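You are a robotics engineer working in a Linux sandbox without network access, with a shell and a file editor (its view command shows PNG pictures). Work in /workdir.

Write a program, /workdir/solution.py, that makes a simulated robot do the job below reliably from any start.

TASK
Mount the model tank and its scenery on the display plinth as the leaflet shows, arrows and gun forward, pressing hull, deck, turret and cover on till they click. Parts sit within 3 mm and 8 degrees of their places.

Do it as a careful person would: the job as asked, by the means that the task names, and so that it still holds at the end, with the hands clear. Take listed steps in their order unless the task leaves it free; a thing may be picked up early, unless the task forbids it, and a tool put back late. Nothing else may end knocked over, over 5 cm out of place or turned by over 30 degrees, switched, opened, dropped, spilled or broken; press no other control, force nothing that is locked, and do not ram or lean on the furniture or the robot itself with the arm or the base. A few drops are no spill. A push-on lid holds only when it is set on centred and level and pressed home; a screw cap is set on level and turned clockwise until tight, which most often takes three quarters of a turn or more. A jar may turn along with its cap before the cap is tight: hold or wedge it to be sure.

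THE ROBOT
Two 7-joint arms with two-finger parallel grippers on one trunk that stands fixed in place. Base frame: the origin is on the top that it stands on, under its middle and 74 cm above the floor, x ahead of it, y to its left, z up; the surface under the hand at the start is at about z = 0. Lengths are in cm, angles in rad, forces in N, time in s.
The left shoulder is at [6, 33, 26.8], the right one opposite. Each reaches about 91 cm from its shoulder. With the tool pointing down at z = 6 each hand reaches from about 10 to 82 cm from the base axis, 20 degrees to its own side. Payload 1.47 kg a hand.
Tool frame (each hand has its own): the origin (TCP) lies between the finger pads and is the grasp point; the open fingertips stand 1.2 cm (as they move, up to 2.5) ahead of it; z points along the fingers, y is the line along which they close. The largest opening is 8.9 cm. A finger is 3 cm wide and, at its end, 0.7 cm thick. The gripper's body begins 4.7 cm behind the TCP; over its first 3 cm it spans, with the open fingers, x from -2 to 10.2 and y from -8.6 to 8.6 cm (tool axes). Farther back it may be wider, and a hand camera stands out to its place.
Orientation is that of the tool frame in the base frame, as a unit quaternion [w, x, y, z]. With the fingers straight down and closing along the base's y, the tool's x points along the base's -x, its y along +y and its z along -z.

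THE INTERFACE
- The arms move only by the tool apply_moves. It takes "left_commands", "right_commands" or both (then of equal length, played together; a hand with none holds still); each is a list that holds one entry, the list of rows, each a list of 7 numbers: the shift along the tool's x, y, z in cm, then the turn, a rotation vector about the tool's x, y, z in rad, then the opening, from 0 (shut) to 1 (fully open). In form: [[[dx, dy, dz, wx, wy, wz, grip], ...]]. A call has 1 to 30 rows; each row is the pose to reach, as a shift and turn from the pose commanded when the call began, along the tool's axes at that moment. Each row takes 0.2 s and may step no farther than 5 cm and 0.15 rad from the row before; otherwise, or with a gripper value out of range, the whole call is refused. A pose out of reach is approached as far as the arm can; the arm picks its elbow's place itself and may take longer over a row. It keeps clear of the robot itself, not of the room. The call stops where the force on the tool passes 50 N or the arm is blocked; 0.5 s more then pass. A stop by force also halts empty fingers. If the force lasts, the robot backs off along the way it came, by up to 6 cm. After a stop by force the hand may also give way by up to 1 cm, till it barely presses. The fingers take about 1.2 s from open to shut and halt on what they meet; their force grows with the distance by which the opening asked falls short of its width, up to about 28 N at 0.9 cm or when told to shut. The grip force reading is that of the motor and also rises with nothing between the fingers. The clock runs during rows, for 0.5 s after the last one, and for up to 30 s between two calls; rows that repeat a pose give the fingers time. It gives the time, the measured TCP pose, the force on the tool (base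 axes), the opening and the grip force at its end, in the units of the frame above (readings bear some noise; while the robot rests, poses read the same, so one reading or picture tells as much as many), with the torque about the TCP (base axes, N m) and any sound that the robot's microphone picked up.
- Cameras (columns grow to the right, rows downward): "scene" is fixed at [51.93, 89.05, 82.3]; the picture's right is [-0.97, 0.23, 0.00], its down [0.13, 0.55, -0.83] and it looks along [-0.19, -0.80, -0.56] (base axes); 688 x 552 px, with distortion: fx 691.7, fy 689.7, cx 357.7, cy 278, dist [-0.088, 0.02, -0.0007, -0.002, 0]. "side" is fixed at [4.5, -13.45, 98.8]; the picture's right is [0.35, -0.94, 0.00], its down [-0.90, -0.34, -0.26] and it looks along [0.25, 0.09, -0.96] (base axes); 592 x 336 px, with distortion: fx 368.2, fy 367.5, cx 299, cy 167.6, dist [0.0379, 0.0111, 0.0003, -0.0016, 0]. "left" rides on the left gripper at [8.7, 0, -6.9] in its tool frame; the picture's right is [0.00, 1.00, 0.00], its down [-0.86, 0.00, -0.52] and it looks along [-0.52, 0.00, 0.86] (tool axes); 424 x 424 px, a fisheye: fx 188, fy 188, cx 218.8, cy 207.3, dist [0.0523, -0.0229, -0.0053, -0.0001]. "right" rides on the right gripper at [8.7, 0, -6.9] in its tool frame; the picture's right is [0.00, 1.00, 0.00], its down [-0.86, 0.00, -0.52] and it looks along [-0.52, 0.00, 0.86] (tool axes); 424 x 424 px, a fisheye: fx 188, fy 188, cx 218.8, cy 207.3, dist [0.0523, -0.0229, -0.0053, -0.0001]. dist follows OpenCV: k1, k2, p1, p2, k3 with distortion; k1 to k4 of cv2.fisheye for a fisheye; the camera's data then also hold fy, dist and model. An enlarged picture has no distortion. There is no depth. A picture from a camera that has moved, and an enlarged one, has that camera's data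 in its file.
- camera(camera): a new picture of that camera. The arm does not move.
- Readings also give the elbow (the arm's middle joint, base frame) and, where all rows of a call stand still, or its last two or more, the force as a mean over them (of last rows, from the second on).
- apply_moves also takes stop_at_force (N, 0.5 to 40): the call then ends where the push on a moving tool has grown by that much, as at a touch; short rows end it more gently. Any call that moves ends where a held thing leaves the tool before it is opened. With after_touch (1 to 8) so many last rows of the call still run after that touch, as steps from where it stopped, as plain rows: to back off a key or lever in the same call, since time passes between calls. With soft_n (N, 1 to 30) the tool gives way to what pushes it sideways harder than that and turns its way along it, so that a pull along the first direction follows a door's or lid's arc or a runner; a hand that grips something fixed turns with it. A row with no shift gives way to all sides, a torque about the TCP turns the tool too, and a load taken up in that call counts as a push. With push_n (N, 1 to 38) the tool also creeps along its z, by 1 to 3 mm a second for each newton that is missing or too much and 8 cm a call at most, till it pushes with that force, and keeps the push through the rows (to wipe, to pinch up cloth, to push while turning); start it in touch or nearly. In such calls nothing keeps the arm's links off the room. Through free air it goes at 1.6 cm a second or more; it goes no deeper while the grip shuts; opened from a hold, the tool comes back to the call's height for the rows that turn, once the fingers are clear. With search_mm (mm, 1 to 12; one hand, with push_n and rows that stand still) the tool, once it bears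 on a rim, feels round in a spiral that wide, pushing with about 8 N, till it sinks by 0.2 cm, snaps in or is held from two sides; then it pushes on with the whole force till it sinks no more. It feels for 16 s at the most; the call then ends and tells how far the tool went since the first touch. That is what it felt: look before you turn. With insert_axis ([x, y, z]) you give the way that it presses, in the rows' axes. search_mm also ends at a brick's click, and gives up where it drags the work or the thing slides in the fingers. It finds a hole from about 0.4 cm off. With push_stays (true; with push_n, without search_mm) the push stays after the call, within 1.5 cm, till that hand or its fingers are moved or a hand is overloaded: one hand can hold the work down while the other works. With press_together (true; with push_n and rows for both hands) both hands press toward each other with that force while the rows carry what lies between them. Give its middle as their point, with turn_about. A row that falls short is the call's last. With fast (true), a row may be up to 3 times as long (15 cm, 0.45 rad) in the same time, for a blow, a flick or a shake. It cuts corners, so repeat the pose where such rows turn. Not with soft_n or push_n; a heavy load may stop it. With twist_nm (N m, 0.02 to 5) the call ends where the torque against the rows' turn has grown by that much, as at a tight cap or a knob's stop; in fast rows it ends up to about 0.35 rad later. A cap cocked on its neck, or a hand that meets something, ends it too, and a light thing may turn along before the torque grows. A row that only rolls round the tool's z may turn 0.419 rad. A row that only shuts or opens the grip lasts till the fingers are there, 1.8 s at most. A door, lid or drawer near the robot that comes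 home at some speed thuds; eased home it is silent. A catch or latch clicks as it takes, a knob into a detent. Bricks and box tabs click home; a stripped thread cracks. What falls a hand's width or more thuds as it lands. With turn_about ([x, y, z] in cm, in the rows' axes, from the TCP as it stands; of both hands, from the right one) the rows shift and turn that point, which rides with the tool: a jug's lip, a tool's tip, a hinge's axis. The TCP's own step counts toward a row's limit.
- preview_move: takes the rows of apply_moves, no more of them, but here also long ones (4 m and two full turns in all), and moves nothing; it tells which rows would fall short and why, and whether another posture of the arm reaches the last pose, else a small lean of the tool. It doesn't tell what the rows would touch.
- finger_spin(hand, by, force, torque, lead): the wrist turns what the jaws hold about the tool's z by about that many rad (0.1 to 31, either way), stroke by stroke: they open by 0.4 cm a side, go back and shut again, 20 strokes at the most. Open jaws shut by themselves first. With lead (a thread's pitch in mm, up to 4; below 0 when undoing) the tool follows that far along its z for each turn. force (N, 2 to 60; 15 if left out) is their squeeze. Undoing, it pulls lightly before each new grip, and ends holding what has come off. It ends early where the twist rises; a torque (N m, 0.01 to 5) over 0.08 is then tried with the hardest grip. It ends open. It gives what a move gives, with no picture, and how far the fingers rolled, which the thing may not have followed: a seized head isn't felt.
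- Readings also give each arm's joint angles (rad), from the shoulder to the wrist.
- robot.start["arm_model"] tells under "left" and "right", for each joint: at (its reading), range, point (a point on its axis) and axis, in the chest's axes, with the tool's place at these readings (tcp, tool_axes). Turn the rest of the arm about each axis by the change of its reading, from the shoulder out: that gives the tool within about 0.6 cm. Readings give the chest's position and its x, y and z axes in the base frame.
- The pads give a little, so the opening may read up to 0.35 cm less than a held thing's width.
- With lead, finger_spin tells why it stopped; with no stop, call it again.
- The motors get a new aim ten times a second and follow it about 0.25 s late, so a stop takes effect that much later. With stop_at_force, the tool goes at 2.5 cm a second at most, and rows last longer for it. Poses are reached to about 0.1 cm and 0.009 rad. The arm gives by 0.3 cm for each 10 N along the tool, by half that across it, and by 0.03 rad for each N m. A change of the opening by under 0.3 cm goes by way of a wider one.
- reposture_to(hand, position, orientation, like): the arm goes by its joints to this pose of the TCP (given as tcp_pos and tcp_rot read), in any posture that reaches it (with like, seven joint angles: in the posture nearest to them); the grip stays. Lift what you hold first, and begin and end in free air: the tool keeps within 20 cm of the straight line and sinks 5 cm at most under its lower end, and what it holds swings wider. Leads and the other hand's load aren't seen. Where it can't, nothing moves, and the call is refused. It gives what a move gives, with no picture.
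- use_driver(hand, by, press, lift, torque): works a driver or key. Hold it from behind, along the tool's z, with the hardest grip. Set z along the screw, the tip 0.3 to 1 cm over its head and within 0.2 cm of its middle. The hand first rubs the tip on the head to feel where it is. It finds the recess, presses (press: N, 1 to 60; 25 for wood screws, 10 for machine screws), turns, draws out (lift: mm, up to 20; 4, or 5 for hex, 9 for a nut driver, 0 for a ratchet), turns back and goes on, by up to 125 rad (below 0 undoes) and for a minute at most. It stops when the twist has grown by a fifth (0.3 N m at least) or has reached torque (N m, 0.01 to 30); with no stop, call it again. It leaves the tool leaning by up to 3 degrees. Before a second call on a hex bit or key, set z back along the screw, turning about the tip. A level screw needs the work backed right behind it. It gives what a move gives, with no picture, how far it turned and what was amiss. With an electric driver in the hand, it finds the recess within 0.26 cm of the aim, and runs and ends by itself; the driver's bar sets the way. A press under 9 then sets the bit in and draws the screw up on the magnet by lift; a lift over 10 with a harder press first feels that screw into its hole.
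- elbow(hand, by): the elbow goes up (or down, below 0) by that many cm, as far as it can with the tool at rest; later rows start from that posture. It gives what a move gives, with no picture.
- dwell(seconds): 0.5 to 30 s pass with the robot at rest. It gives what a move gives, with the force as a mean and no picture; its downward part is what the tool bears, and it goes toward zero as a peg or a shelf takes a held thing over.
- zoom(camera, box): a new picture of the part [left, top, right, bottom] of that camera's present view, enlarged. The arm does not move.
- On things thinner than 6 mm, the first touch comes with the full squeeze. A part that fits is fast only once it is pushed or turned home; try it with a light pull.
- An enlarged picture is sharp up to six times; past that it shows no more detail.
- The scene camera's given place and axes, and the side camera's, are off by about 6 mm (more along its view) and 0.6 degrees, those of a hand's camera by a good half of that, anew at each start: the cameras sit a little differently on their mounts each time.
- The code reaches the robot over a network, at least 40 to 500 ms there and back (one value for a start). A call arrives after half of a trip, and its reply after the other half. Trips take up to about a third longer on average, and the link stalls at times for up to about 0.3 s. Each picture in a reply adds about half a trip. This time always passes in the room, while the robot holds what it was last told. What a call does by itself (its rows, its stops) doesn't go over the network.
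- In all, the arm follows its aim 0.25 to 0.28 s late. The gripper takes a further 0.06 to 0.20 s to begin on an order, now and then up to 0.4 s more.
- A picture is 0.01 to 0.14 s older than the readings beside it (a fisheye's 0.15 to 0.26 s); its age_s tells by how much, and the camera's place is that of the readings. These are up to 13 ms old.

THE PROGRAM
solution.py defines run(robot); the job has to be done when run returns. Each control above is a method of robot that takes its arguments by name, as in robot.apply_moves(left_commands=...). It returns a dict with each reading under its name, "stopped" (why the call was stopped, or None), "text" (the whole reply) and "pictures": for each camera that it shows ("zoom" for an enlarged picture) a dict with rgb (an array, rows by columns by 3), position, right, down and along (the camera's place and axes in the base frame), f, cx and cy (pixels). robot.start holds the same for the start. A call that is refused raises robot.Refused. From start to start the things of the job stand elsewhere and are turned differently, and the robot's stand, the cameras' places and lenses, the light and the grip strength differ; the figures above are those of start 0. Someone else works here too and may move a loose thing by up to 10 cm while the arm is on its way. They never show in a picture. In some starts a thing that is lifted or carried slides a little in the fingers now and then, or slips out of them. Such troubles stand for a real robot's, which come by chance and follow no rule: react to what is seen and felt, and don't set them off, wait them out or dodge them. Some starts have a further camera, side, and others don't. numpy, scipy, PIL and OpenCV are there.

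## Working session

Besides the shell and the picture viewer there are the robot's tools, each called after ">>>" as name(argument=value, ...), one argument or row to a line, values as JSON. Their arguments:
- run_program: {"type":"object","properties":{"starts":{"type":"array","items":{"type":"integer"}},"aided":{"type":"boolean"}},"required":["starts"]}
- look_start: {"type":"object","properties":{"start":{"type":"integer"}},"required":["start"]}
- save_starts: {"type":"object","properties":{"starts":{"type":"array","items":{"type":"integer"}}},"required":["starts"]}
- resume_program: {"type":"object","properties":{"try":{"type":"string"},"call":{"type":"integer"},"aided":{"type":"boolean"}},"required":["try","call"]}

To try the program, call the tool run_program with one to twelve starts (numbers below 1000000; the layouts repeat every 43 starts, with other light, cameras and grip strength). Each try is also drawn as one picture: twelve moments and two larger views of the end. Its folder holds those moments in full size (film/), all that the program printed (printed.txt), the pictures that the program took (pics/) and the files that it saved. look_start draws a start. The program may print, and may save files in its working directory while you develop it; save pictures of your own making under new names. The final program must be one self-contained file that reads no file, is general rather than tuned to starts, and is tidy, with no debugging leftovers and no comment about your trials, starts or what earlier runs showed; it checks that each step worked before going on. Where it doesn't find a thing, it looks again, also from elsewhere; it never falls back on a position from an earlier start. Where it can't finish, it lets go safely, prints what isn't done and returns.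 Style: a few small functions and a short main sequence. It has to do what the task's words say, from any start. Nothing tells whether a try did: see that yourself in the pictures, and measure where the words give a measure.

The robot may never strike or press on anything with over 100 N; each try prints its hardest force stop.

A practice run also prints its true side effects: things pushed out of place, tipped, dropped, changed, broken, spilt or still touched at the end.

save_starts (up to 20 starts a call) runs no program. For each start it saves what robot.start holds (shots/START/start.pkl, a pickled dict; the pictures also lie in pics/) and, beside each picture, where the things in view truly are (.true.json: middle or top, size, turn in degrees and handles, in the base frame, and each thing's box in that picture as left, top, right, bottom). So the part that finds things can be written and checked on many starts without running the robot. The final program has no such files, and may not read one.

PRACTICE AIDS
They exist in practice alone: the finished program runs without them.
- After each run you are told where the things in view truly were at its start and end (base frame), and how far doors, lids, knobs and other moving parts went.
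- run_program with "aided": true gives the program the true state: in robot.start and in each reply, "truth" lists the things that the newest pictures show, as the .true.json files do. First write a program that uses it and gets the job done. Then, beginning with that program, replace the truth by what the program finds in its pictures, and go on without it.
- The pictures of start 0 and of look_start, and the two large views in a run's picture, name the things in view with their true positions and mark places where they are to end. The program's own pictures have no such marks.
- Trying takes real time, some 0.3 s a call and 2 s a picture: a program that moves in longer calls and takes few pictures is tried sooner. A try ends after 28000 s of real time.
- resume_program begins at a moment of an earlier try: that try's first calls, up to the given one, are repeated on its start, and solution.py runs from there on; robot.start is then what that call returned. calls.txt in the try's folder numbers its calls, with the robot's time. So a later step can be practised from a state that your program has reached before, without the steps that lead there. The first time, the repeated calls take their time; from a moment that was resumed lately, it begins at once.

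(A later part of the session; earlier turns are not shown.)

```bash
cd /workdir/dev; cat src/7_job.py
```

```text
# ---------------------------------------------------------------- the job

LOOKOUTS = (-60, -38, -16, 6, 28)   # y of the camera in the views that cover the table
SPREAD = 64                         # how far apart in y parts of this kit may lie
ASIDE = (-2, 13), (9, 22), (-8, 16)  # y of the camera from a part in the two views that inspect it
SIGHTS = [(2.3, -2, 0, 10), (0.8, -4, 8, 14), (0.8, -4, -8, 14),       # the hand's twist and place in the calibrating views
          (0, -1, 0, 10), (-0.8, -4, 8, 14), (-2.3, -2, 0, 10)]
SPIRALS = np.linspace(0.05, 0.17, 18), np.linspace(0.12, 0.35, 28)     # radii of the searches for a seat


def lookout(y):
    return np.array([27, np.clip(y, LOOKOUTS[0], LOOKOUTS[-1] + 2) - 8.7, 27, pi / 2, 0])


class Job:
    def __init__(self, robot):
        self.robot = robot
        self.left, self.right = self.arms = [Arm(robot, side) for side in ("left", "right")]
        self.plinth, *self.parts = self.kit = make_kit()
        self.arm = self.left            # the one at work
        self.bare = self.plinth.paints
        self.seats = {}                 # the mounted parts and their frames on the plinth
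        self.unsure = False             # the scenery is due for a look, being complete or after a mishap
        self.places = []                # where parts lay at first
        self.searches = 0

    def use(self, arm):
        """Parks the other arm, so that this one has the table to itself."""
        if self.arm is not arm:
            self.arm.park()
            self.arm = arm

    def waiting(self):
        return [part for part in self.parts if part not in self.seats]

    def model(self, without=None):
        """The paints of the plinth and of what is mounted on it."""
        return self.bare + [(moved(seat, piece), colour) for part, seat in self.seats.items() if part is not without
                            for piece, colour in part.paints]

    def others(self, part):
        """The rest of the kit, with the poses."""
        poses = {other: other.pose for other in self.kit if other is not part and other.pose is not None}
        return poses | {other: self.plinth.pose @ seat for other, seat in self.seats.items() if other is not part}

    def note_mounted(self, part, seat):
        self.seats[part] = seat
        self.plinth.paints = self.model()
        self.unsure = not part.clicks and all(other.clicks for other in self.waiting())
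        part.tries = self.left.stalls = self.right.stalls = 0

    # ------------------------------------------------------------ looking

    def look_out(self, y):
        self.use(self.right)
        self.arm.open()
        self.arm.travel(lookout(y))

    def look(self, part, points=None):
        """A new view in which to seek the part."""
        view = self.arm.look(points)
        if part is not self.plinth and not self.plinth.lost:
            for piece, colour in self.model(without=part):
                fill(view.backdrop, view.project(moved(self.plinth.pose, piece)), colour)
        return view

    def survey(self):
        """Notes where each part seems to be, and then makes sure."""
        for y in LOOKOUTS:
            self.look_out(y)
            view = self.arm.look()
            for part in self.kit:
                likeness, pose = next(sweep(view, part))
                if likeness > part.likeness:
                    part.likeness, part.pose = likeness, pose
        for part in sorted(self.kit, key=lambda part: part.pose[1, 3]):
            if self.among_kit(part.pose):
                part.likeness, part.pose = self.inspect(part, part.pose[:2, 3])
                if part.likeness > part.par:
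                    part.known, part.lost = True, False
                    self.places.append(part.pose[:2, 3])

    def among_kit(self, pose):
        return all(abs(pose[1, 3] - y) < SPREAD for _, y in self.places)

    def inspect(self, part, place):
        """The part's likeness and pose near that place, from enlarged views from two sides."""
        radius, reach, views = part.radius + 1.5, max(2, part.radius / 2), []
        for y in sorted(place[1] + np.array(ASIDE[self.searches % 3]), key=lambda y: norm(lookout(y) - self.arm.pose)):
            self.look_out(y)
            views.append(self.look(part, lathe((radius, 0), (radius, reach)) + (*place, 0)))
        likeness, pose = next(matches(views, part, all_ways(part, place), (reach, reach)))
        if part.known and part.clear:
            better, standing = stood_on_end(views, part, place)
            if better > max(likeness, part.par):
                return better, standing
        tops = {there[2, 3] + solid[:, 2].max() for other, there in self.others(part).items() if other.radius > 4
                for solid in other.solids if gap(moved(inv(there), [(*place, there[2, 3] + 1)]), solid) < part.radius + 1}
        if part.known and tops:
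            starts = (likeness, pose), next(matches(views, part, all_ways(part, place, tops, 36), (3, 3)))
            better, perched = settled(views, part, max(starts, key=lambda start: start[0])[1])
            if better > likeness and moved(perched - pose, part.points)[:, 2].mean() > 0.55:
                return better, perched
        if part.known and part.ways is ONE_WAY and upright(pose) and likeness > 0.8 and not shows_top(views, part, pose):
            pose = pose @ part.lying(0, 180)
        return likeness, pose

    def guesses(self, part):
        """Places where the part may be, beginning near where it was. Each search looks from other lookouts."""
        self.searches += 1
        for y in sorted(np.add(LOOKOUTS, 7 * (self.searches % 3 - 1)), key=lambda y: abs(y - 3 - part.pose[1, 3])):
            self.look_out(y)
            for likeness, pose in islice(sweep(self.look(part), part), 3):
                taken = any(not other.lost and other.likeness > likeness and other is not self.plinth
                            and gap(moved(inv(there), [pose[:3, 3]]), other.points) < 0.1
                            for other, there in self.others(part).items())
                if likeness > 0.55 * part.par and not taken and (self.among_kit(pose) or part.was_near(pose)):
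                    yield pose[:2, 3]
        if part.known:
            yield part.pose[:2, 3]

    def find(self, part):
        """Searches the table for the part. Near where it was, a poorer match does if there is no good one."""
        finds = []
        for place in self.guesses(part):
            likeness, pose = self.inspect(part, place)
            merit = likeness / part.par + 0.1 * part.was_near(pose)
            if merit > (0.75 if part.was_near(pose) else 0.93):
                finds.append((merit, likeness, pose))
            if merit > 1:
                break
        if not finds:
            raise Setback(f"the {part.name} did not turn up in any view")
        _, part.likeness, part.pose = max(finds, key=lambda find: find[0])
        part.known, part.lost = True, False

    def hide_mounted(self, view):
        view.hide([moved(self.plinth.pose @ seat, piece) for part, seat in self.seats.items() for piece in part.pieces])
        return view

    def measure(self, part):
        """Measures the part from where the hand is."""
        if on_end(part, part.pose):     # too near the camera
            return
        view = self.look(part, moved(part.pose, np.vstack(part.pieces)))
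        turns = [shifted(part.pose, 0, 0, turn) for turn in np.radians([0] if part.ways is ANY_WAY else range(-8, 9, 2))]
        likeness, pose = next(matches([view], part, turns, (2.5, 2.5)))
        least = min(part.par, part.likeness) - (0.44 if self.arm.load else 0.3)     # a load blocks much of the view
        part.lost = likeness < least or norm(pose[:2, 3] - part.pose[:2, 3]) > 1.8
        if part.lost:
            raise Setback(f"the {part.name} did not show at the expected place")
        if part.on_table():
            fits = [fit(self.hide_mounted(view), part, start) for start in (pose, part.pose)]
            place, pose = pose[:2, 3], max(fits, key=lambda fitted: support(view, part, fitted))
            if part.radius > 4:     # a shadow can pass for a long part's end, so its colours limit the shift
                pose[:2, 3] = place + (pose[:2, 3] - place) / max(1, norm(pose[:2, 3] - place) / 0.15)
        part.pose = pose

    def in_seat(self, part):
        pose = self.plinth.pose @ self.seats[part]
        return next(matches([self.look(part, moved(pose, part.points))], part, [pose], (0.3, 0.3)))[0] > 0.38

    def review(self):
        """Looks whether the scenery is still in its seats. What is not has to be mounted again."""
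        missing = [part for part in self.seats if not part.clicks]
        for aside in (*ASIDE[0], ASIDE[2][0]):
            if missing:
                self.look_out(self.plinth.pose[1, 3] + aside)
                self.measure(self.plinth)
                missing = [part for part in missing if not self.in_seat(part)]
        for part in missing:
            part.pose, part.lost = self.plinth.pose @ self.seats.pop(part), True
        self.plinth.paints, self.unsure = self.model(), False

    def calibrate(self):
        """Finds how the arm's camera sits, from views of the plinth from several sides."""
        arm, middle, views = self.arm, self.plinth.pose[:2, 3], []
        arm.open()
        for twist, *place in SIGHTS[::1 if arm.pose[3] > arm.azimuth(arm.pose) else -1]:
            yaw = atan2(*(middle - arm.base)[::-1]) + twist
            sight = arm.easy_near(np.r_[moved(frame(*middle, 0, yaw), place), yaw, 0])
            if arm.reaches(arm.route(arm.pose, sight, arm.shape())):
                arm.travel(sight)
                views.append(self.hide_mounted(arm.look(moved(self.plinth.pose, self.plinth.points))))
        if len(views) < 4:
            arm.stalls += 1
            raise Setback(f"the {arm.side} arm could not look at the plinth from all sides")
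        pose = fit_mount(views, self.plinth, self.plinth.pose)
        if min(support(view, self.plinth, pose) for view in views) < 0.35:
            arm.mount_error[:] = 0
            self.plinth.lost = True
            raise Setback("the views of the plinth do not agree")
        self.plinth.pose, arm.calibrated = pose, True

    # ------------------------------------------------------------ planning

    def crowding(self, part, hand, opening):
        """Grows as the hand at that frame comes near the room or other parts."""
        points = moved(hand, hand_points(opening))
        cost = room_cost(points, max(LEAFLET_FOOT, hand[0, 3] + 3)) + 20 * max(0, 0.6 - moved(hand, BODY)[:, 2].min())
        cost += np.clip(-room_gaps(moved(hand, [MOUNT[:3, 3]]))[0], 0, 2)    # the camera stands out toward the leaflet
        for other, pose in self.others(part).items():
            if norm(pose[:2, 3] - hand[:2, 3]) < 35:
                room = min(gap(moved(inv(pose), points), solid) for solid in other.solids)
                cost += max(0, 1 - room) + 40 * np.clip(-room, 0, 0.25)
        return cost

    def ranked(self, part, pose, carries):
        """The carries of the part from that pose by either arm, as (cost, arm, carry), easiest first."""
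        options = []
        for carry in carries:
            ends = pose @ carry.grip, carry.goal @ carry.grip
            cost = carry.cost + sum(self.crowding(part, end, carry.opening(play)) for end, play in zip(ends, (1.6, 0.8)))
            for arm in self.arms:
                strain = sum(arm.strain(arm.unwound(hand_pose(end))) for end in ends)
                options.append((cost + strain + 0.8 * (arm is self.left) + arm.distrust(ends[0]), arm, carry))
        return sorted(options, key=lambda option: option[0])

    def within_reach(self, part, carry):
        """Tells whether the arm at work gets through the carry from its present posture."""
        arm, empty = self.arm, hand_points(carry.opening())
        pick, place = (arm.unwound(hand_pose(end @ carry.grip)) for end in (part.pose, carry.goal))
        loaded = np.vstack([empty, moved(inv(carry.grip), part.points)])
        across = arm.route(above(pick, loaded), above(place, loaded), loaded) if carry.width else []
        past_pick, past_place = (end + np.r_[0.04 * (arm.base - end[:2]), -0.4, 0, 0] for end in (pick, place))
        return arm.reaches([*arm.route(arm.pose, hover(part, pick, empty), empty), pick, past_pick,
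                            *across, place, past_place])

    def choose(self, part, carries, limit):
        """Puts the arm to work that can do one of the carries most easily, and gives that carry, if any."""
        options = [(arm, carry) for cost, arm, carry in self.ranked(part, part.pose, carries)[:20] if cost < limit]
        for misses, (arm, carry) in enumerate(options[:3] + options):   # the best get another try from an easy posture
            self.use(arm)
            if not on_end(part, part.pose):     # else the arm keeps near, since the part stands tall
                if misses == 3 or arm.tangled:
                    arm.untangle()
                if not arm.calibrated:
                    self.calibrate()
            arm.open(carry.opening())
            if self.within_reach(part, carry):
                return carry
            arm.tried.append(part.pose @ carry.grip)

    def onward(self, part, pose):
        """The carries that take the part on from that pose: to its seat, or first onto its foot."""
        if upright(pose):
            return seatings(part, self.plinth.pose)
        if not part.clear:
            return list(rightings(part, pose))
        carries = list(swings(part, pose))
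        for carry in carries:
            carry.cost += 3 * max(0, 3 - self.clearance(part, carry.goal))
            carry.cost += self.prospect(part, carry.goal) if on_end(part, carry.goal) else 0
        return carries

    def prospect(self, part, pose):
        """How hard it will be to take the part on from that pose."""
        options = self.ranked(part, pose, self.onward(part, pose)[::3]) if part.on_table() else [[0]]
        return options[0][0] if options else 30

    def clearance(self, part, pose):
        """How far the part at that pose would keep from everything else."""
        spots = moved(pose, part.spots)
        gaps = [gap(moved(inv(there), spots), solid) for other, there in self.others(part).items() for solid in other.solids]
        return min(*room_gaps(spots, LEAFLET_FOOT + 4), *gaps)

    def handy_places(self, part):
        """Free places among those of the kit from which the part is easy to take on, as (cost, frame)."""
        lie = inv(level_under(part, part.pose)) @ part.pose
        poses = [frame(*(one + other) / 2, 0, turn * pi / 4) @ lie
                 for one, other in combinations_with_replacement(self.places, 2) for turn in range(8)]
        poses.sort(key=lambda pose: 0.15 * abs(pose[0, 3] - LANE) - min(self.clearance(part, pose), 7))
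        options = [(self.prospect(part, pose) + 0.01 * norm(pose - part.pose), pose)
                   for pose in poses[:60] if self.clearance(part, pose) > 1]
        return sorted(options, key=lambda option: option[0])[:8]

    def open_places(self, part):
        """Places near the part, with more room, to which it can slide, as (cost, frame)."""
        options = []
        for turn in np.arange(16) * pi / 8:
            way = [shifted(part.pose, far * cos(turn), far * sin(turn), 0) for far in np.linspace(0, 6, 5)]
            rooms = np.array([self.clearance(part, pose) for pose in way])
            blocked = np.maximum(0, min(rooms[0], 0.5) - rooms).sum()
            outward = norm(way[-1][:2, 3] - np.mean(self.places, axis=0))
            cramped = max(0, 4 - rooms[-1]) + 0.5 * max(0, 12 - room_gaps(moved(way[-1], part.spots))[1:].min())
            options.append((10 * blocked + cramped + 0.3 * min(20, self.prospect(part, way[-1])) + 0.1 * outward, way[-1]))
        return sorted(options, key=lambda option: option[0])[:5]

    # ------------------------------------------------------------ handling

    def aim(self, part, carry):
        """The hand's pose on the part."""
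        return self.arm.pose + difference(hand_pose(part.pose @ carry.grip), self.arm.pose)

    def approach(self, part, carry):
        """Brings the hand down to just over its pose on the part."""
        arm = self.arm
        arm.tried.append(part.pose @ carry.grip)
        arm.travel(hover(part, self.aim(part, carry), arm.shape()))
        self.measure(part)
        arm.move(hover(part, self.aim(part, carry), arm.shape()))
        if arm.move(raised(self.aim(part, carry), 0.5), step=0.5, stop_at_force=4):
            raise Setback(f"the fingers met something on their way down to the {part.name}")

    def pick(self, part, carry):
        arm = self.arm
        self.approach(part, carry)
        if part.on_table():
            self.measure(part)
        arm.move(self.aim(part, carry), step=0.15, stop_at_force=3)
        arm.open(0)
        slack = 0.4 if part.on_table() and upright(part.pose) else 0.6 * carry.width
        if not carry.width - slack < arm.opening < carry.width + min(slack, 1):
            raise Setback(f"the fingers did not close on the {part.name}")
        shift = (inv(arm.at) @ part.pose - inv(carry.grip))[:3, 3]     # the pads centre and square the part
        arm.ease()
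        if arm.move(raised(arm.pose, 0.8), step=0.3, stop_at_force=8):
            raise Setback(f"the {part.name} did not come up")
        if not part.on_table():
            arm.open(0)
            arm.ease()
        arm.load, arm.hold = part, frame(shift[0], 0, shift[2]) @ inv(carry.grip)
        arm.rise()

    def drag(self, part, carry):
        arm, way = self.arm, np.r_[(carry.goal - part.pose)[:3, 3], 0, 0]
        self.approach(part, carry)
        arm.touch(above(raised(arm.pose, -2), arm.shape(), 0.6))
        arm.push(np.linspace(arm.pose, arm.pose + way, 20), 3)
        part.pose, part.lost = carry.goal, True
        arm.rise()

    def put_down(self, goal):
        arm, part = self.arm, self.arm.load
        pose = above(arm.unwound(hand_pose(goal @ inv(arm.hold))), arm.shape(), 0)
        arm.travel(above(pose, arm.shape()))
        if not arm.move(raised(pose, 1), step=0.4, stop_at_force=3):
            arm.touch(pose)
        part.pose, part.lost = goal, not on_end(part, goal)
        arm.release()

    def sink(self, part, home):
        """Feels for the ground beside the pocket, then works the part in. Tells whether it went in."""
        arm, aside = self.arm, home + np.r_[-0.3 * np.sign(part.seat[1]) * self.plinth.pose[:2, 1], 0, 0, 0]
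        arm.move(raised(aside, arm.pose[2] - home[2]))
        ground = arm.touch(aside)
        arm.move(raised(aside, ground + 0.25), raised(home, ground + 0.25), step=0.2)
        for radii in (None, *SPIRALS):
            if radii is not None:
                arm.wiggle(home, radii, 2)
            if arm.touch(home) < ground - 0.65 * part.depth:
                return True
        return False

    def press(self, part, home):
        """Presses on the part's top with the fingertips."""
        arm, top = self.arm, raised(home, part.solids[0][:, 2].max() - part.grip)
        arm.move(raised(top, 1.1), step=1)
        arm.open(part.width - 1.5)
        arm.touch(top, 8)
        arm.move(raised(top, 1.1), step=1)
        arm.open(part.width + 2)

    def click(self, part, home, due):
        """Works the part onto its seat and presses it. Tells whether it clicked, and else grips it again."""
        arm, self.arm.load = self.arm, None
        arm.touch(raised(home, 0.6))
        arm.open(arm.opening - 0.17)    # a light grip lets it settle
        for radii in (None, *SPIRALS):
            if arm.clicks < due and radii is not None:
                arm.wiggle(home, radii, 1.5)
            if arm.clicks < due:
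                arm.touch(home, 3)
        arm.open(part.width + 0.8)
        if arm.clicks < due:
            self.press(part, home)
        if arm.clicks < due:
            arm.move(raised(home, 0.15), step=0.3, stop_at_force=3)
            arm.open(0)
            arm.ease()
            arm.load = part
        return arm.clicks >= due

    def insert(self, part, seat):
        def home():
            return arm.unwound(hand_pose(self.plinth.pose @ seat @ frame(ahead) @ inv(arm.hold)))

        arm, due = self.arm, self.arm.clicks + 1
        for ahead in 0, 0.3, -0.3:
            sight = above(np.r_[home()[:4], np.clip(home()[4], -0.25, 0.45)], arm.shape())
            arm.travel(sight if sight[4] == home()[4] else arm.easy_near(sight))
            self.measure(self.plinth)
            arm.move(above(home(), arm.shape()))
            if not arm.move(raised(home(), part.depth + 0.9), step=0.4, stop_at_force=3):
                if self.click(part, home(), due) if part.clicks else self.sink(part, home()):
                    self.note_mounted(part, seat)
                    arm.release()
                    return
            arm.rise()
        raise Setback(f"the {part.name} did not go into its seat")

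    def advance(self, part):
        """Takes the part to its seat if it can, and else to where that will be easier."""
        plinth = self.plinth.pose
        direct = part.on_table() and self.choose(part, self.onward(part, part.pose), 25 if on_end(part, part.pose) else 9)
        carry = (direct or self.choose(part, shifts(part, self.handy_places(part)), 9 if part.on_table() else 18)
                 or self.choose(part, drags(part, self.open_places(part)), 40))
        if not carry:
            self.arm.tangled = True
            raise Setback(f"no arm can take the {part.name} from where it lies")
        if not carry.width:
            self.drag(part, carry)
            return
        self.pick(part, carry)
        if direct and upright(part.pose):
            self.insert(part, inv(plinth) @ carry.goal)
        else:
            self.put_down(carry.goal)

    def tackle(self, part):
        """Looks for whatever is in doubt, and goes on with the part if it is still the next one."""
        if not self.places:
            self.survey()
        for thing in self.plinth, part:
            if thing.lost:
                self.find(thing)
        if self.unsure and part.on_table():
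            self.review()
        if part is self.waiting()[0]:
            self.advance(part)

    def recover(self, part):
        """Puts back what the hand holds, and gets it clear."""
        part.lost = self.unsure = True
        if self.arm.load:
            self.arm.rise()
            self.put_down(part.pose)
        else:
            self.arm.release()

    def attempt(self, step, *arguments):
        """Tells whether the step went through. A picture that can't be evaluated counts as a setback too."""
        try:
            step(*arguments)
        except (Setback, self.robot.Refused, ValueError, cv2.error) as setback:
            print(f"Setback: {setback}.")
            return False
        return True

    def work_on(self, part):
        """One try with the part. Tells whether the job can go on."""
        part.tries += 1
        return part.tries <= 14 and (self.attempt(self.tackle, part) or any(self.attempt(self.recover, part) for _ in range(3)))


def run(robot):
    job = Job(robot)
    while job.waiting() and job.work_on(job.waiting()[0]):
        pass
    if job.arm.load:
        job.attempt(job.arm.abandon)
    job.attempt(job.arm.park)
    undone = ", ".join(part.name for part in job.waiting())
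    print(f"Not mounted: {undone}." if undone else "All parts are mounted.")
```

```bash
cd /workdir/dev; cat src/5_arm.py src/6_plan.py
```

```text
# ---------------------------------------------------------------- the arms

FULL_OPENING = 8.9
BASES = {"left": np.array([6, 33]), "right": np.array([6, -33])}
PARKED = {"left": (44, 48, 46, 0, 0), "right": (14, -70, 30, -1.4, 0)}
EASY_JOINTS = [0, -0.3, 0, 2.1, 0, 1.3, 0]
POSTS, POST_RADIUS = [(0, 0), *BASES.values()], 6.5     # the robot's mast and columns
LANE = 31           # x of the free lane between the robot and the leaflet
LEAFLET_FOOT = 43   # the leaflet is taken to lean back from here unless a part shows that there is more room
CARRY = 7.4         # hand and load travel this high, above all parts

PROFILE = [(3.7, -15), (3, -9), (2.4, -4.8), (0, -4.8), (-2.4, -4.8), (-2.7, -7), (-3, -10), (-3.7, -15), (-4.5, -22)]
BODY = mirrored(*[(x, y, z) for x, z in PROFILE for y in (0, 2.6, 5.2)],                       # the gripper's housing,
                (-5.7, 1.6, -8.4), (-5.7, 0, -8.4), (-5.7, 1.6, -12),                          # its plug
                (9.8, 2, -6.7), (9.8, 0, -6.7), (11, 2, -8.8), (7, 1.5, -7), (4.5, 1.5, -7))   # and its camera


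def fingertip(opening):
    """How far the fingertips stand ahead of the TCP."""
    return sqrt(5.5 ** 2 - (opening / 2 - 0.9) ** 2) - 3


def fingers(opening):
    tip, half = fingertip(opening), opening / 2
    profile = [(half, tip), (half + 0.35, tip), (half + 0.7, tip), (half + 1.15, tip - 0.9), (half + 1.6, tip - 1.8),
               (half + 2.5, -1.5), (5.2 + 0.4 * opening, -4), (half, -2), (half, 0)]
    finger = np.array([(x, y, z) for x in np.linspace(-1.5, 1.5, 7) for y, z in profile])
    return [finger, finger * [1, -1, 1]]


def hand_points(opening):
    return np.vstack([*fingers(opening), BODY])


def room_gaps(points, foot=LEAFLET_FOOT):
    """How far the points keep from the robot's posts and the leaflet."""
    leaflet = (foot + 0.7 * points[:, 2] - points[:, 0]).min()
    return np.array([leaflet, *(norm(points[:, :2] - post, axis=1).min() - POST_RADIUS for post in POSTS)])


def room_cost(points, foot=LEAFLET_FOOT):
    return np.maximum(0, 1 - room_gaps(points, foot)) @ (2, 2, 3, 3)


def above(pose, shape, height=CARRY):
    """The pose raised till all of the shape that rides on the tool is at least that high."""
    return raised(pose, max(0, height - moved(hand_frame(pose), shape)[:, 2].min()))


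class Arm:
    def __init__(self, robot, side):
        self.robot, self.side, self.base = robot, side, BASES[side]
        self.lens = robot.start["pictures"][side]
        self.white = np.median(self.lens["rgb"][-55:-25, 180:260], axis=(0, 1))     # the gripper's white body
        self.mount_error, self.calibrated = np.zeros(6), False
        self.bias = np.eye(4)       # from the TCP's reading to where the camera's data put it
        self.grip, self.clicks = 1.0, 0     # clicks counts the catches that took, less those that gave way
        self.load, self.hold = None, None   # the held part and its frame in the tool's
        self.tried = []             # the frames at which it has meant to grip
        self.stalls, self.tangled = 0, False    # how often it has fallen short, and whether it just has
        self.locate(robot.start)

    def locate(self, reply):
        """Takes the hand's pose from the readings alone."""
        self.read(reply)
        self.aim = self.at          # the commanded frame, from which rows count
        self.doubt = 0.01           # its variance
        self.pose = hand_pose(self.at)
        roll = reply[f"{self.side}_joint angles"][6]
        wound = self.azimuth(self.pose) + (roll if self.side == "left" else -roll)
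        self.pose[3] = wound + wrap(self.pose[3] - wound)

    def read(self, reply):
        w, *vector = reply[f"{self.side}_tcp_rot"]
        self.at = nudge([*reply[f"{self.side}_tcp_pos"], *Rotation.from_quat([*vector, w]).as_rotvec()]) @ self.bias
        self.opening = float(np.clip(reply[f"{self.side}_width"], 0, FULL_OPENING))
        self.elbow_height = reply[f"{self.side}_elbow"][2]
        self.clicks += str(reply.get("heard")).count("snap") - str(reply.get("heard")).count("pop")

    def shape(self):
        """Points of the hand and its load, in the tool frame."""
        return np.vstack([hand_points(self.opening), *self.load_pieces()])

    def load_pieces(self):
        return [moved(self.hold, piece) for piece in self.load.solids] if self.load else []

    def wrist(self, pose):
        """Where the wrist is from the shoulder."""
        x, y, z, yaw, tilt = pose
        return np.r_[(x, y) - self.base, z - 26.8] + 24.7 * np.r_[-sin(tilt) * cos(yaw), -sin(tilt) * sin(yaw), cos(tilt)]

    def azimuth(self, pose):
        return atan2(*self.wrist(pose)[1::-1])

    def unwound(self, pose):
        """The same pose, with its yaw counted so that the wrist is turned by less than half a turn."""
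        return np.r_[pose[:3], self.azimuth(pose) + wrap(pose[3] - self.azimuth(pose)), pose[4]]

    def strain(self, pose):
        """Grows as the pose folds, stretches or twists the arm, or lays it against the mast or a column."""
        wrist, twist = self.wrist(pose), abs(pose[3] - self.azimuth(pose))
        mast = norm(self.base + wrist[:2] * np.clip(-self.base @ wrist[:2] / (wrist[:2] @ wrist[:2]), 0, 1))
        other = norm(wrist[:2] + (0, 2 * self.base[1]))
        column = min(norm(0.64 * pose[:2] + 0.36 * (self.base + wrist[:2]) - base) for base in BASES.values())
        excess = np.maximum(0, (21 - norm(wrist[:2]), norm(wrist) - 64, 10 * (twist - 2.4),
                                13 - mast, 23 - other, 3 * (13 - column)))
        return 0.3 * excess @ excess + 0.1 * twist

    def distrust(self, hand):
        """Grows with each stall of the arm, and with each earlier try to grip at that frame."""
        return 1.5 * (self.stalls + sum(norm((hand - earlier) * (8, 8, 8, 0.5)) < 1.2 for earlier in self.tried))

    def easy_near(self, pose):
        """The pose, shifted as little as it takes to make it easy and clear of the room."""
        def cost(shift):
            trial = pose + shift
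            return 0.2 * norm(shift) + self.strain(trial) + 3 * room_cost(moved(hand_frame(trial), shape))

        shape = self.shape()
        return pose + min(((x, y, 0, 0, 0) for x, y in product(range(-21, 22, 3), repeat=2)), key=cost)

    def route(self, start, goal, shape):
        """Poses that lead up, across and down to the goal, by way of the lane where that is clearer."""
        goal, level = self.unwound(goal), min(max(start[2], goal[2]), 24)
        twists = [pose[3] - self.azimuth(pose) for pose in (start, goal)]

        def across(*vias):
            corners = np.array([start[:2], *vias, goal[:2]])
            poses = np.linspace(start, goal, 7)
            poses[:, 2] = np.maximum(poses[:, 2], level)
            for axis in (0, 1):
                poses[:, axis] = np.interp(range(7), np.linspace(0, 6, len(corners)), corners[:, axis])
            for pose in poses:
                pose[3] = np.clip(pose[3], *(self.azimuth(pose) + np.r_[min(-2.5, *twists), max(2.5, *twists)]))
            return poses

        def cost(poses):
            worst = max(self.strain(pose) + 3 * room_cost(moved(hand_frame(pose), shape)) for pose in poses)
            return worst + 0.02 * norm(np.diff(poses[:, :2], axis=0), axis=1).sum()

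        ways = [across(), across((LANE, (start[1] + goal[1]) / 2)), across((LANE, start[1]), (LANE, goal[1]))]
        return [*min(ways, key=cost), goal]

    def rows(self, poses):
        rows, last = [], np.array([0, 0, 0, 1.0])
        for pose in poses:
            step = inv(self.aim) @ hand_frame(pose)
            turn = Rotation.from_matrix(step[:3, :3]).as_quat()
            last = turn if turn @ last > 0 else -turn
            vector = last[:3] * 2 * atan2(norm(last[:3]), last[3]) / (norm(last[:3]) + 1e-12)
            rows.append([float(value) for value in (*step[:3, 3], *vector, self.grip)])
        return {f"{self.side}_commands": [rows]}

    def reaches(self, poses):
        try:
            return "every row is in reach" in self.robot.preview_move(**self.rows(poses))["text"]
        except self.robot.Refused:
            return False

    def play(self, poses, **limits):
        """One call of rows. Tells whether it was stopped on the way."""
        reply = self.robot.apply_moves(**self.rows(poses), **limits)
        self.read(reply)
        nearest = min(poses, key=lambda pose: norm(hand_frame(pose) - self.at))
        self.track(nearest if reply["stopped"] else poses[-1], "push_n" in limits)
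        if self.load and self.opening < self.grip * FULL_OPENING + 0.1:
            part, self.load = self.load, None
            part.pose = frame(*self.pose[:2])
            raise Setback(f"the {part.name} slipped out of the fingers")
        if any("out of reach" in key for key in reply) and not reply["stopped"] and norm(self.pose - poses[-1]) > 0.3:
            self.stalls, self.tangled = self.stalls + 1, True
            raise Setback(f"the {self.side} arm fell short")
        return bool(reply["stopped"])

    def track(self, expected, crept=False):
        """Updates the commanded frame, weighing where it should be against where the hand has landed."""
        miss = difference(hand_pose(self.at), expected)
        astray = crept or norm(miss[:3]) > 0.3 or norm(miss[3:]) > 0.02
        self.doubt += astray + (0.003 * norm(expected - self.pose)) ** 2 + 0.012 ** 2
        trust = self.doubt / (self.doubt + 0.05 ** 2)
        self.doubt *= 1 - trust
        self.aim = hand_frame(expected) @ nudge(trust * change_of(inv(hand_frame(expected)) @ self.at))
        self.pose = expected + miss * astray

    def move(self, *goals, step=4.0, **limits):
        """Goes through the goals in straight lines and comes to rest. Tells whether it was stopped."""
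        poses = [self.pose]
        for goal in goals:
            change = goal - poses[-1]
            count = int(max(norm(change[:3]) / step, norm(change[3:]) / 0.13)) + 1
            poses.extend(np.linspace(poses[-1], goal, count + 1)[1:])
        poses = poses[1:] + poses[-1:] * 2
        return any(self.play(poses[i:i + 30], **limits) for i in range(0, len(poses), 30))

    def untangle(self):
        """Goes by its joints to an easy posture over the lane."""
        with suppress(Setback):
            self.move(above(self.pose, self.shape(), CARRY + 6))
        self.tangled = False
        self.locate(self.robot.reposture_to(hand=self.side, position=[LANE + 3, 0.8 * float(self.base[1]), 28],
                                            orientation=[0, 1, 0, 0], like=EASY_JOINTS))

    def travel(self, goal):
        """Goes to the goal by a clear route. On a long way down, it stops at a touch."""
        if self.tangled:
            self.untangle()
        if self.elbow_height < 41:
            self.read(self.robot.elbow(hand=self.side, by=20))
        way = self.route(self.pose, np.array(goal, float), self.shape())
        descent = [way.pop()] if way[-2][2] > way[-1][2] + 5 else []
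        if self.move(*way) or descent and self.move(*descent, step=1, stop_at_force=8):
            raise Setback(f"the {self.side} arm was stopped on its way")

    def rise(self):
        self.move(above(self.pose, self.shape()), step=1.5)

    def touch(self, goal, force=1.5):
        """Creeps toward the goal till the hand bears on something. Gives its height over the goal."""
        self.move(raised(goal, -0.3), step=0.05, stop_at_force=force)
        return self.at[2, 3] - goal[2]

    def push(self, poses, force):
        """Goes through the poses while it pushes down."""
        self.play(poses, push_n=force, insert_axis=(-self.aim[2, :3]).tolist())

    def wiggle(self, centre, radii, force):
        """Pushes down lightly while it goes round the centre in a spiral."""
        spiral = [centre[:2] + radius * np.r_[cos(0.7 * i), sin(0.7 * i)] for i, radius in enumerate([*radii, 0, 0])]
        self.push([np.r_[place, self.pose[2], centre[3:]] for place in spiral], force)

    def park(self):
        self.travel(PARKED[self.side])

    def open(self, opening=FULL_OPENING):
        before, self.grip = self.grip, min(1.0, opening / FULL_OPENING)
        if self.grip != before:
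            self.read(self.robot.apply_moves(**{f"{self.side}_commands": [[[0, 0, 0, 0, 0, 0, self.grip]]]}))

    def ease(self):
        """Eases the shut fingers to a grip that suits a small part."""
        self.open(max(self.opening - 0.62, 0.6 * self.opening))

    def release(self):
        self.load = None
        self.open(self.opening + 0.8)
        self.rise()

    def abandon(self):
        """Lowers the load where it is and lets go."""
        self.move(raised(self.pose, -moved(self.at, self.shape())[:, 2].min()), step=0.3, stop_at_force=3)
        self.release()

    def look(self, points=None):
        """A new picture, enlarged round the points if any are given."""
        if points is None:
            picture = self.robot.camera(camera=self.side)["pictures"][self.side]
        else:
            edges = zoom_box(self.lens, self.at @ MOUNT @ nudge(self.mount_error), points)
            picture = self.robot.zoom(camera=self.side, box=edges)["pictures"]["zoom"]
        view = View(picture, self.white, self.mount_error)
        opaque = fingers(self.opening) + ([] if self.load and self.load.clear else self.load_pieces())
        view.hide([moved(view.hand, piece) for piece in opaque])
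        offset = nudge(change_of(inv(self.at) @ view.hand))
        self.bias, self.at, self.aim = self.bias @ offset, self.at @ offset, self.aim @ offset
        return view


# ---------------------------------------------------------------- ways to carry a part

TILTS = np.radians([0, 12, -12, 22, -22, 32, -30, 42])


@dataclass(eq=False)
class Carry:
    """One way to take a part somewhere."""
    grip: np.ndarray    # the hand's frame in the part's
    width: float        # zero where the shut fingers drag the part
    goal: np.ndarray    # the part's frame at the end
    cost: float

    def opening(self, play=1.6):
        return self.width and self.width + play


def upright(pose):
    return pose[2, 2] > 0.7


def on_side(pose):
    return abs(pose[2, 2]) <= 0.7


def on_end(part, pose):
    return part.clear and abs(pose[2, 0]) > 0.7


def hover(part, pose, shape):
    """The hand's pose raised clear of the part and of all others."""
    return above(pose, shape, max(CARRY, part.top() + 1.6))


def level_under(part, pose):
    """The level frame under the part; if that lies on its side, x points toward its top."""
    heading = pose[:2, 2] if on_side(pose) else pose[:2, 0]
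    return frame(*moved(pose, (0, 0, max(1, part.grip)))[:2], moved(pose, part.points)[:, 2].min(), atan2(*heading[::-1]))


def grasp(height, width, yaw, tilt):
    """The hand's frame over the origin, with the lowest finger corner at that height."""
    return hand_frame((0, 0, height + 1.5 * abs(sin(tilt)) + fingertip(width) * cos(tilt), yaw, tilt))


def seatings(part, plinth):
    """The ways to carry a standing part to its seat."""
    return [Carry(grasp(part.grip, part.width, yaw, tilt), part.width, plinth @ frame(*part.seat, seat_yaw - yaw), 6 * abs(tilt))
            for (yaw, seat_yaw), tilt in product(part.ways, TILTS)]


def rightings(part, pose):
    """The ways to stand a lying part up: the hand comes in low, grips it and swings over.

    A part that is upside down is set on its end, leaning so that it tips onto its foot.
    """
    middle, turn = moved(pose, (0, 0, part.grip if part.clicks else 1.2)), np.arccos(max(pose[2, 2], -0.38))
    for side, lean in product([0] if on_side(pose) else [0, pi], np.radians([64, 56])):
        level = level_under(part, pose) @ frame(yaw=side)
        goal = level @ frame(pitch=-turn) @ inv(level) @ pose
        goal[:3, 3] += level[:3, 3] - level_under(part, goal)[:3, 3]
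        hand = hand_frame((*middle, atan2(-level[1, 0], -level[0, 0]), lean))
        width = np.ptp(moved(inv(hand) @ pose, part.points)[:, 1])
        slide = 1.5 - (middle[2] - level[2, 3] - 0.12) / sin(lean)
        if goal[2, 3] < 6:      # not on the tip of the gun
            yield Carry(inv(pose) @ hand @ frame(slide, 0, -fingertip(width)), width, goal, 4.5 - 4 * lean)


def swings(part, pose):
    """The ways to give the cover a quarter turn: from its side or its top onto an end, and from there onto its foot."""
    middle = part.points.mean(0)
    for face, yaw, turn in product(range(1 if on_end(part, pose) else 4), (0, pi), range(8)):
        grip = frame(*middle, roll=face * pi / 2) @ frame(*-middle) @ grasp(part.grip, part.width, yaw, pi / 4)
        if (pose @ grip)[2, 2] < -0.5:
            goal = hand_frame((0, 0, 0, turn * pi / 4, -hand_pose(pose @ grip)[4])) @ inv(grip)
            goal[:3, 3] += *moved(pose - goal, middle)[:2], -moved(goal, part.points)[:, 2].min()
            yield Carry(grip, part.width, goal, 0)


def shifts(part, goals):
    """The ways to carry the part, as it lies, to one of these (cost, frame) pairs."""
    lie = inv(level_under(part, part.pose)) @ part.pose
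    height = max(0.12, moved(lie, box(0, part.width, part.grip, 2 * part.grip))[:, 2].min())
    if part.clear:
        height = 16.5 if on_end(part, lie) else 3.6
    for yaw, (tilt, aside) in product(np.arange(4) * pi / 2, [*product(TILTS, [0]), (0, 0.8), (0, -0.8)]):
        crosswise = abs(sin(yaw)) > 0.5
        across = moved(frame(yaw=-yaw) @ lie, part.points)[:, 1]
        if np.ptp(across) < 7:
            width = np.ptp(across) if crosswise or on_side(lie) else part.width
            grip = inv(lie) @ grasp(height, width, yaw, tilt) @ frame(aside, -(across.min() + across.max()) / 2)
            awkward = 6 * abs(tilt) + 2 * abs(aside) + crosswise * (2 if on_side(lie) else 0.5)
            yield from (Carry(grip, width, goal, cost + awkward) for cost, goal in goals)


def drags(part, goals):
    """The ways to drag the part by its top to one of these (cost, frame) pairs."""
    length = np.ptp(part.solids[0][:, 0])
    for along, yaw, tilt in product((0, -0.33, 0.33), np.arange(8) * pi / 4, np.radians([12, -22, 42])):
        spot = moved(part.pose, (along * length, 0, part.points[:, 2].mean()))[:2]
        grip = inv(part.pose) @ hand_frame((*spot, part.top(), yaw, tilt)) @ frame(1.5 * np.sign(tilt), 0, -fingertip(0))
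        for cost, goal in goals:
            way = (inv(part.pose) @ goal)[:3, 3]
            rolling = norm(way[:2]) if part.ways is ANY_WAY else 0     # a round part follows only along its axis
            yield Carry(grip, 0, goal, cost + 2 * abs(tilt) + 7 * abs(along) - along * way[0] + rolling)


def gap(points, solid):
    """How far the points keep from the box round a solid; below zero if they enter it."""
    return np.maximum(solid.min(0) - points, points - solid.max(0)).max(1).min()
```

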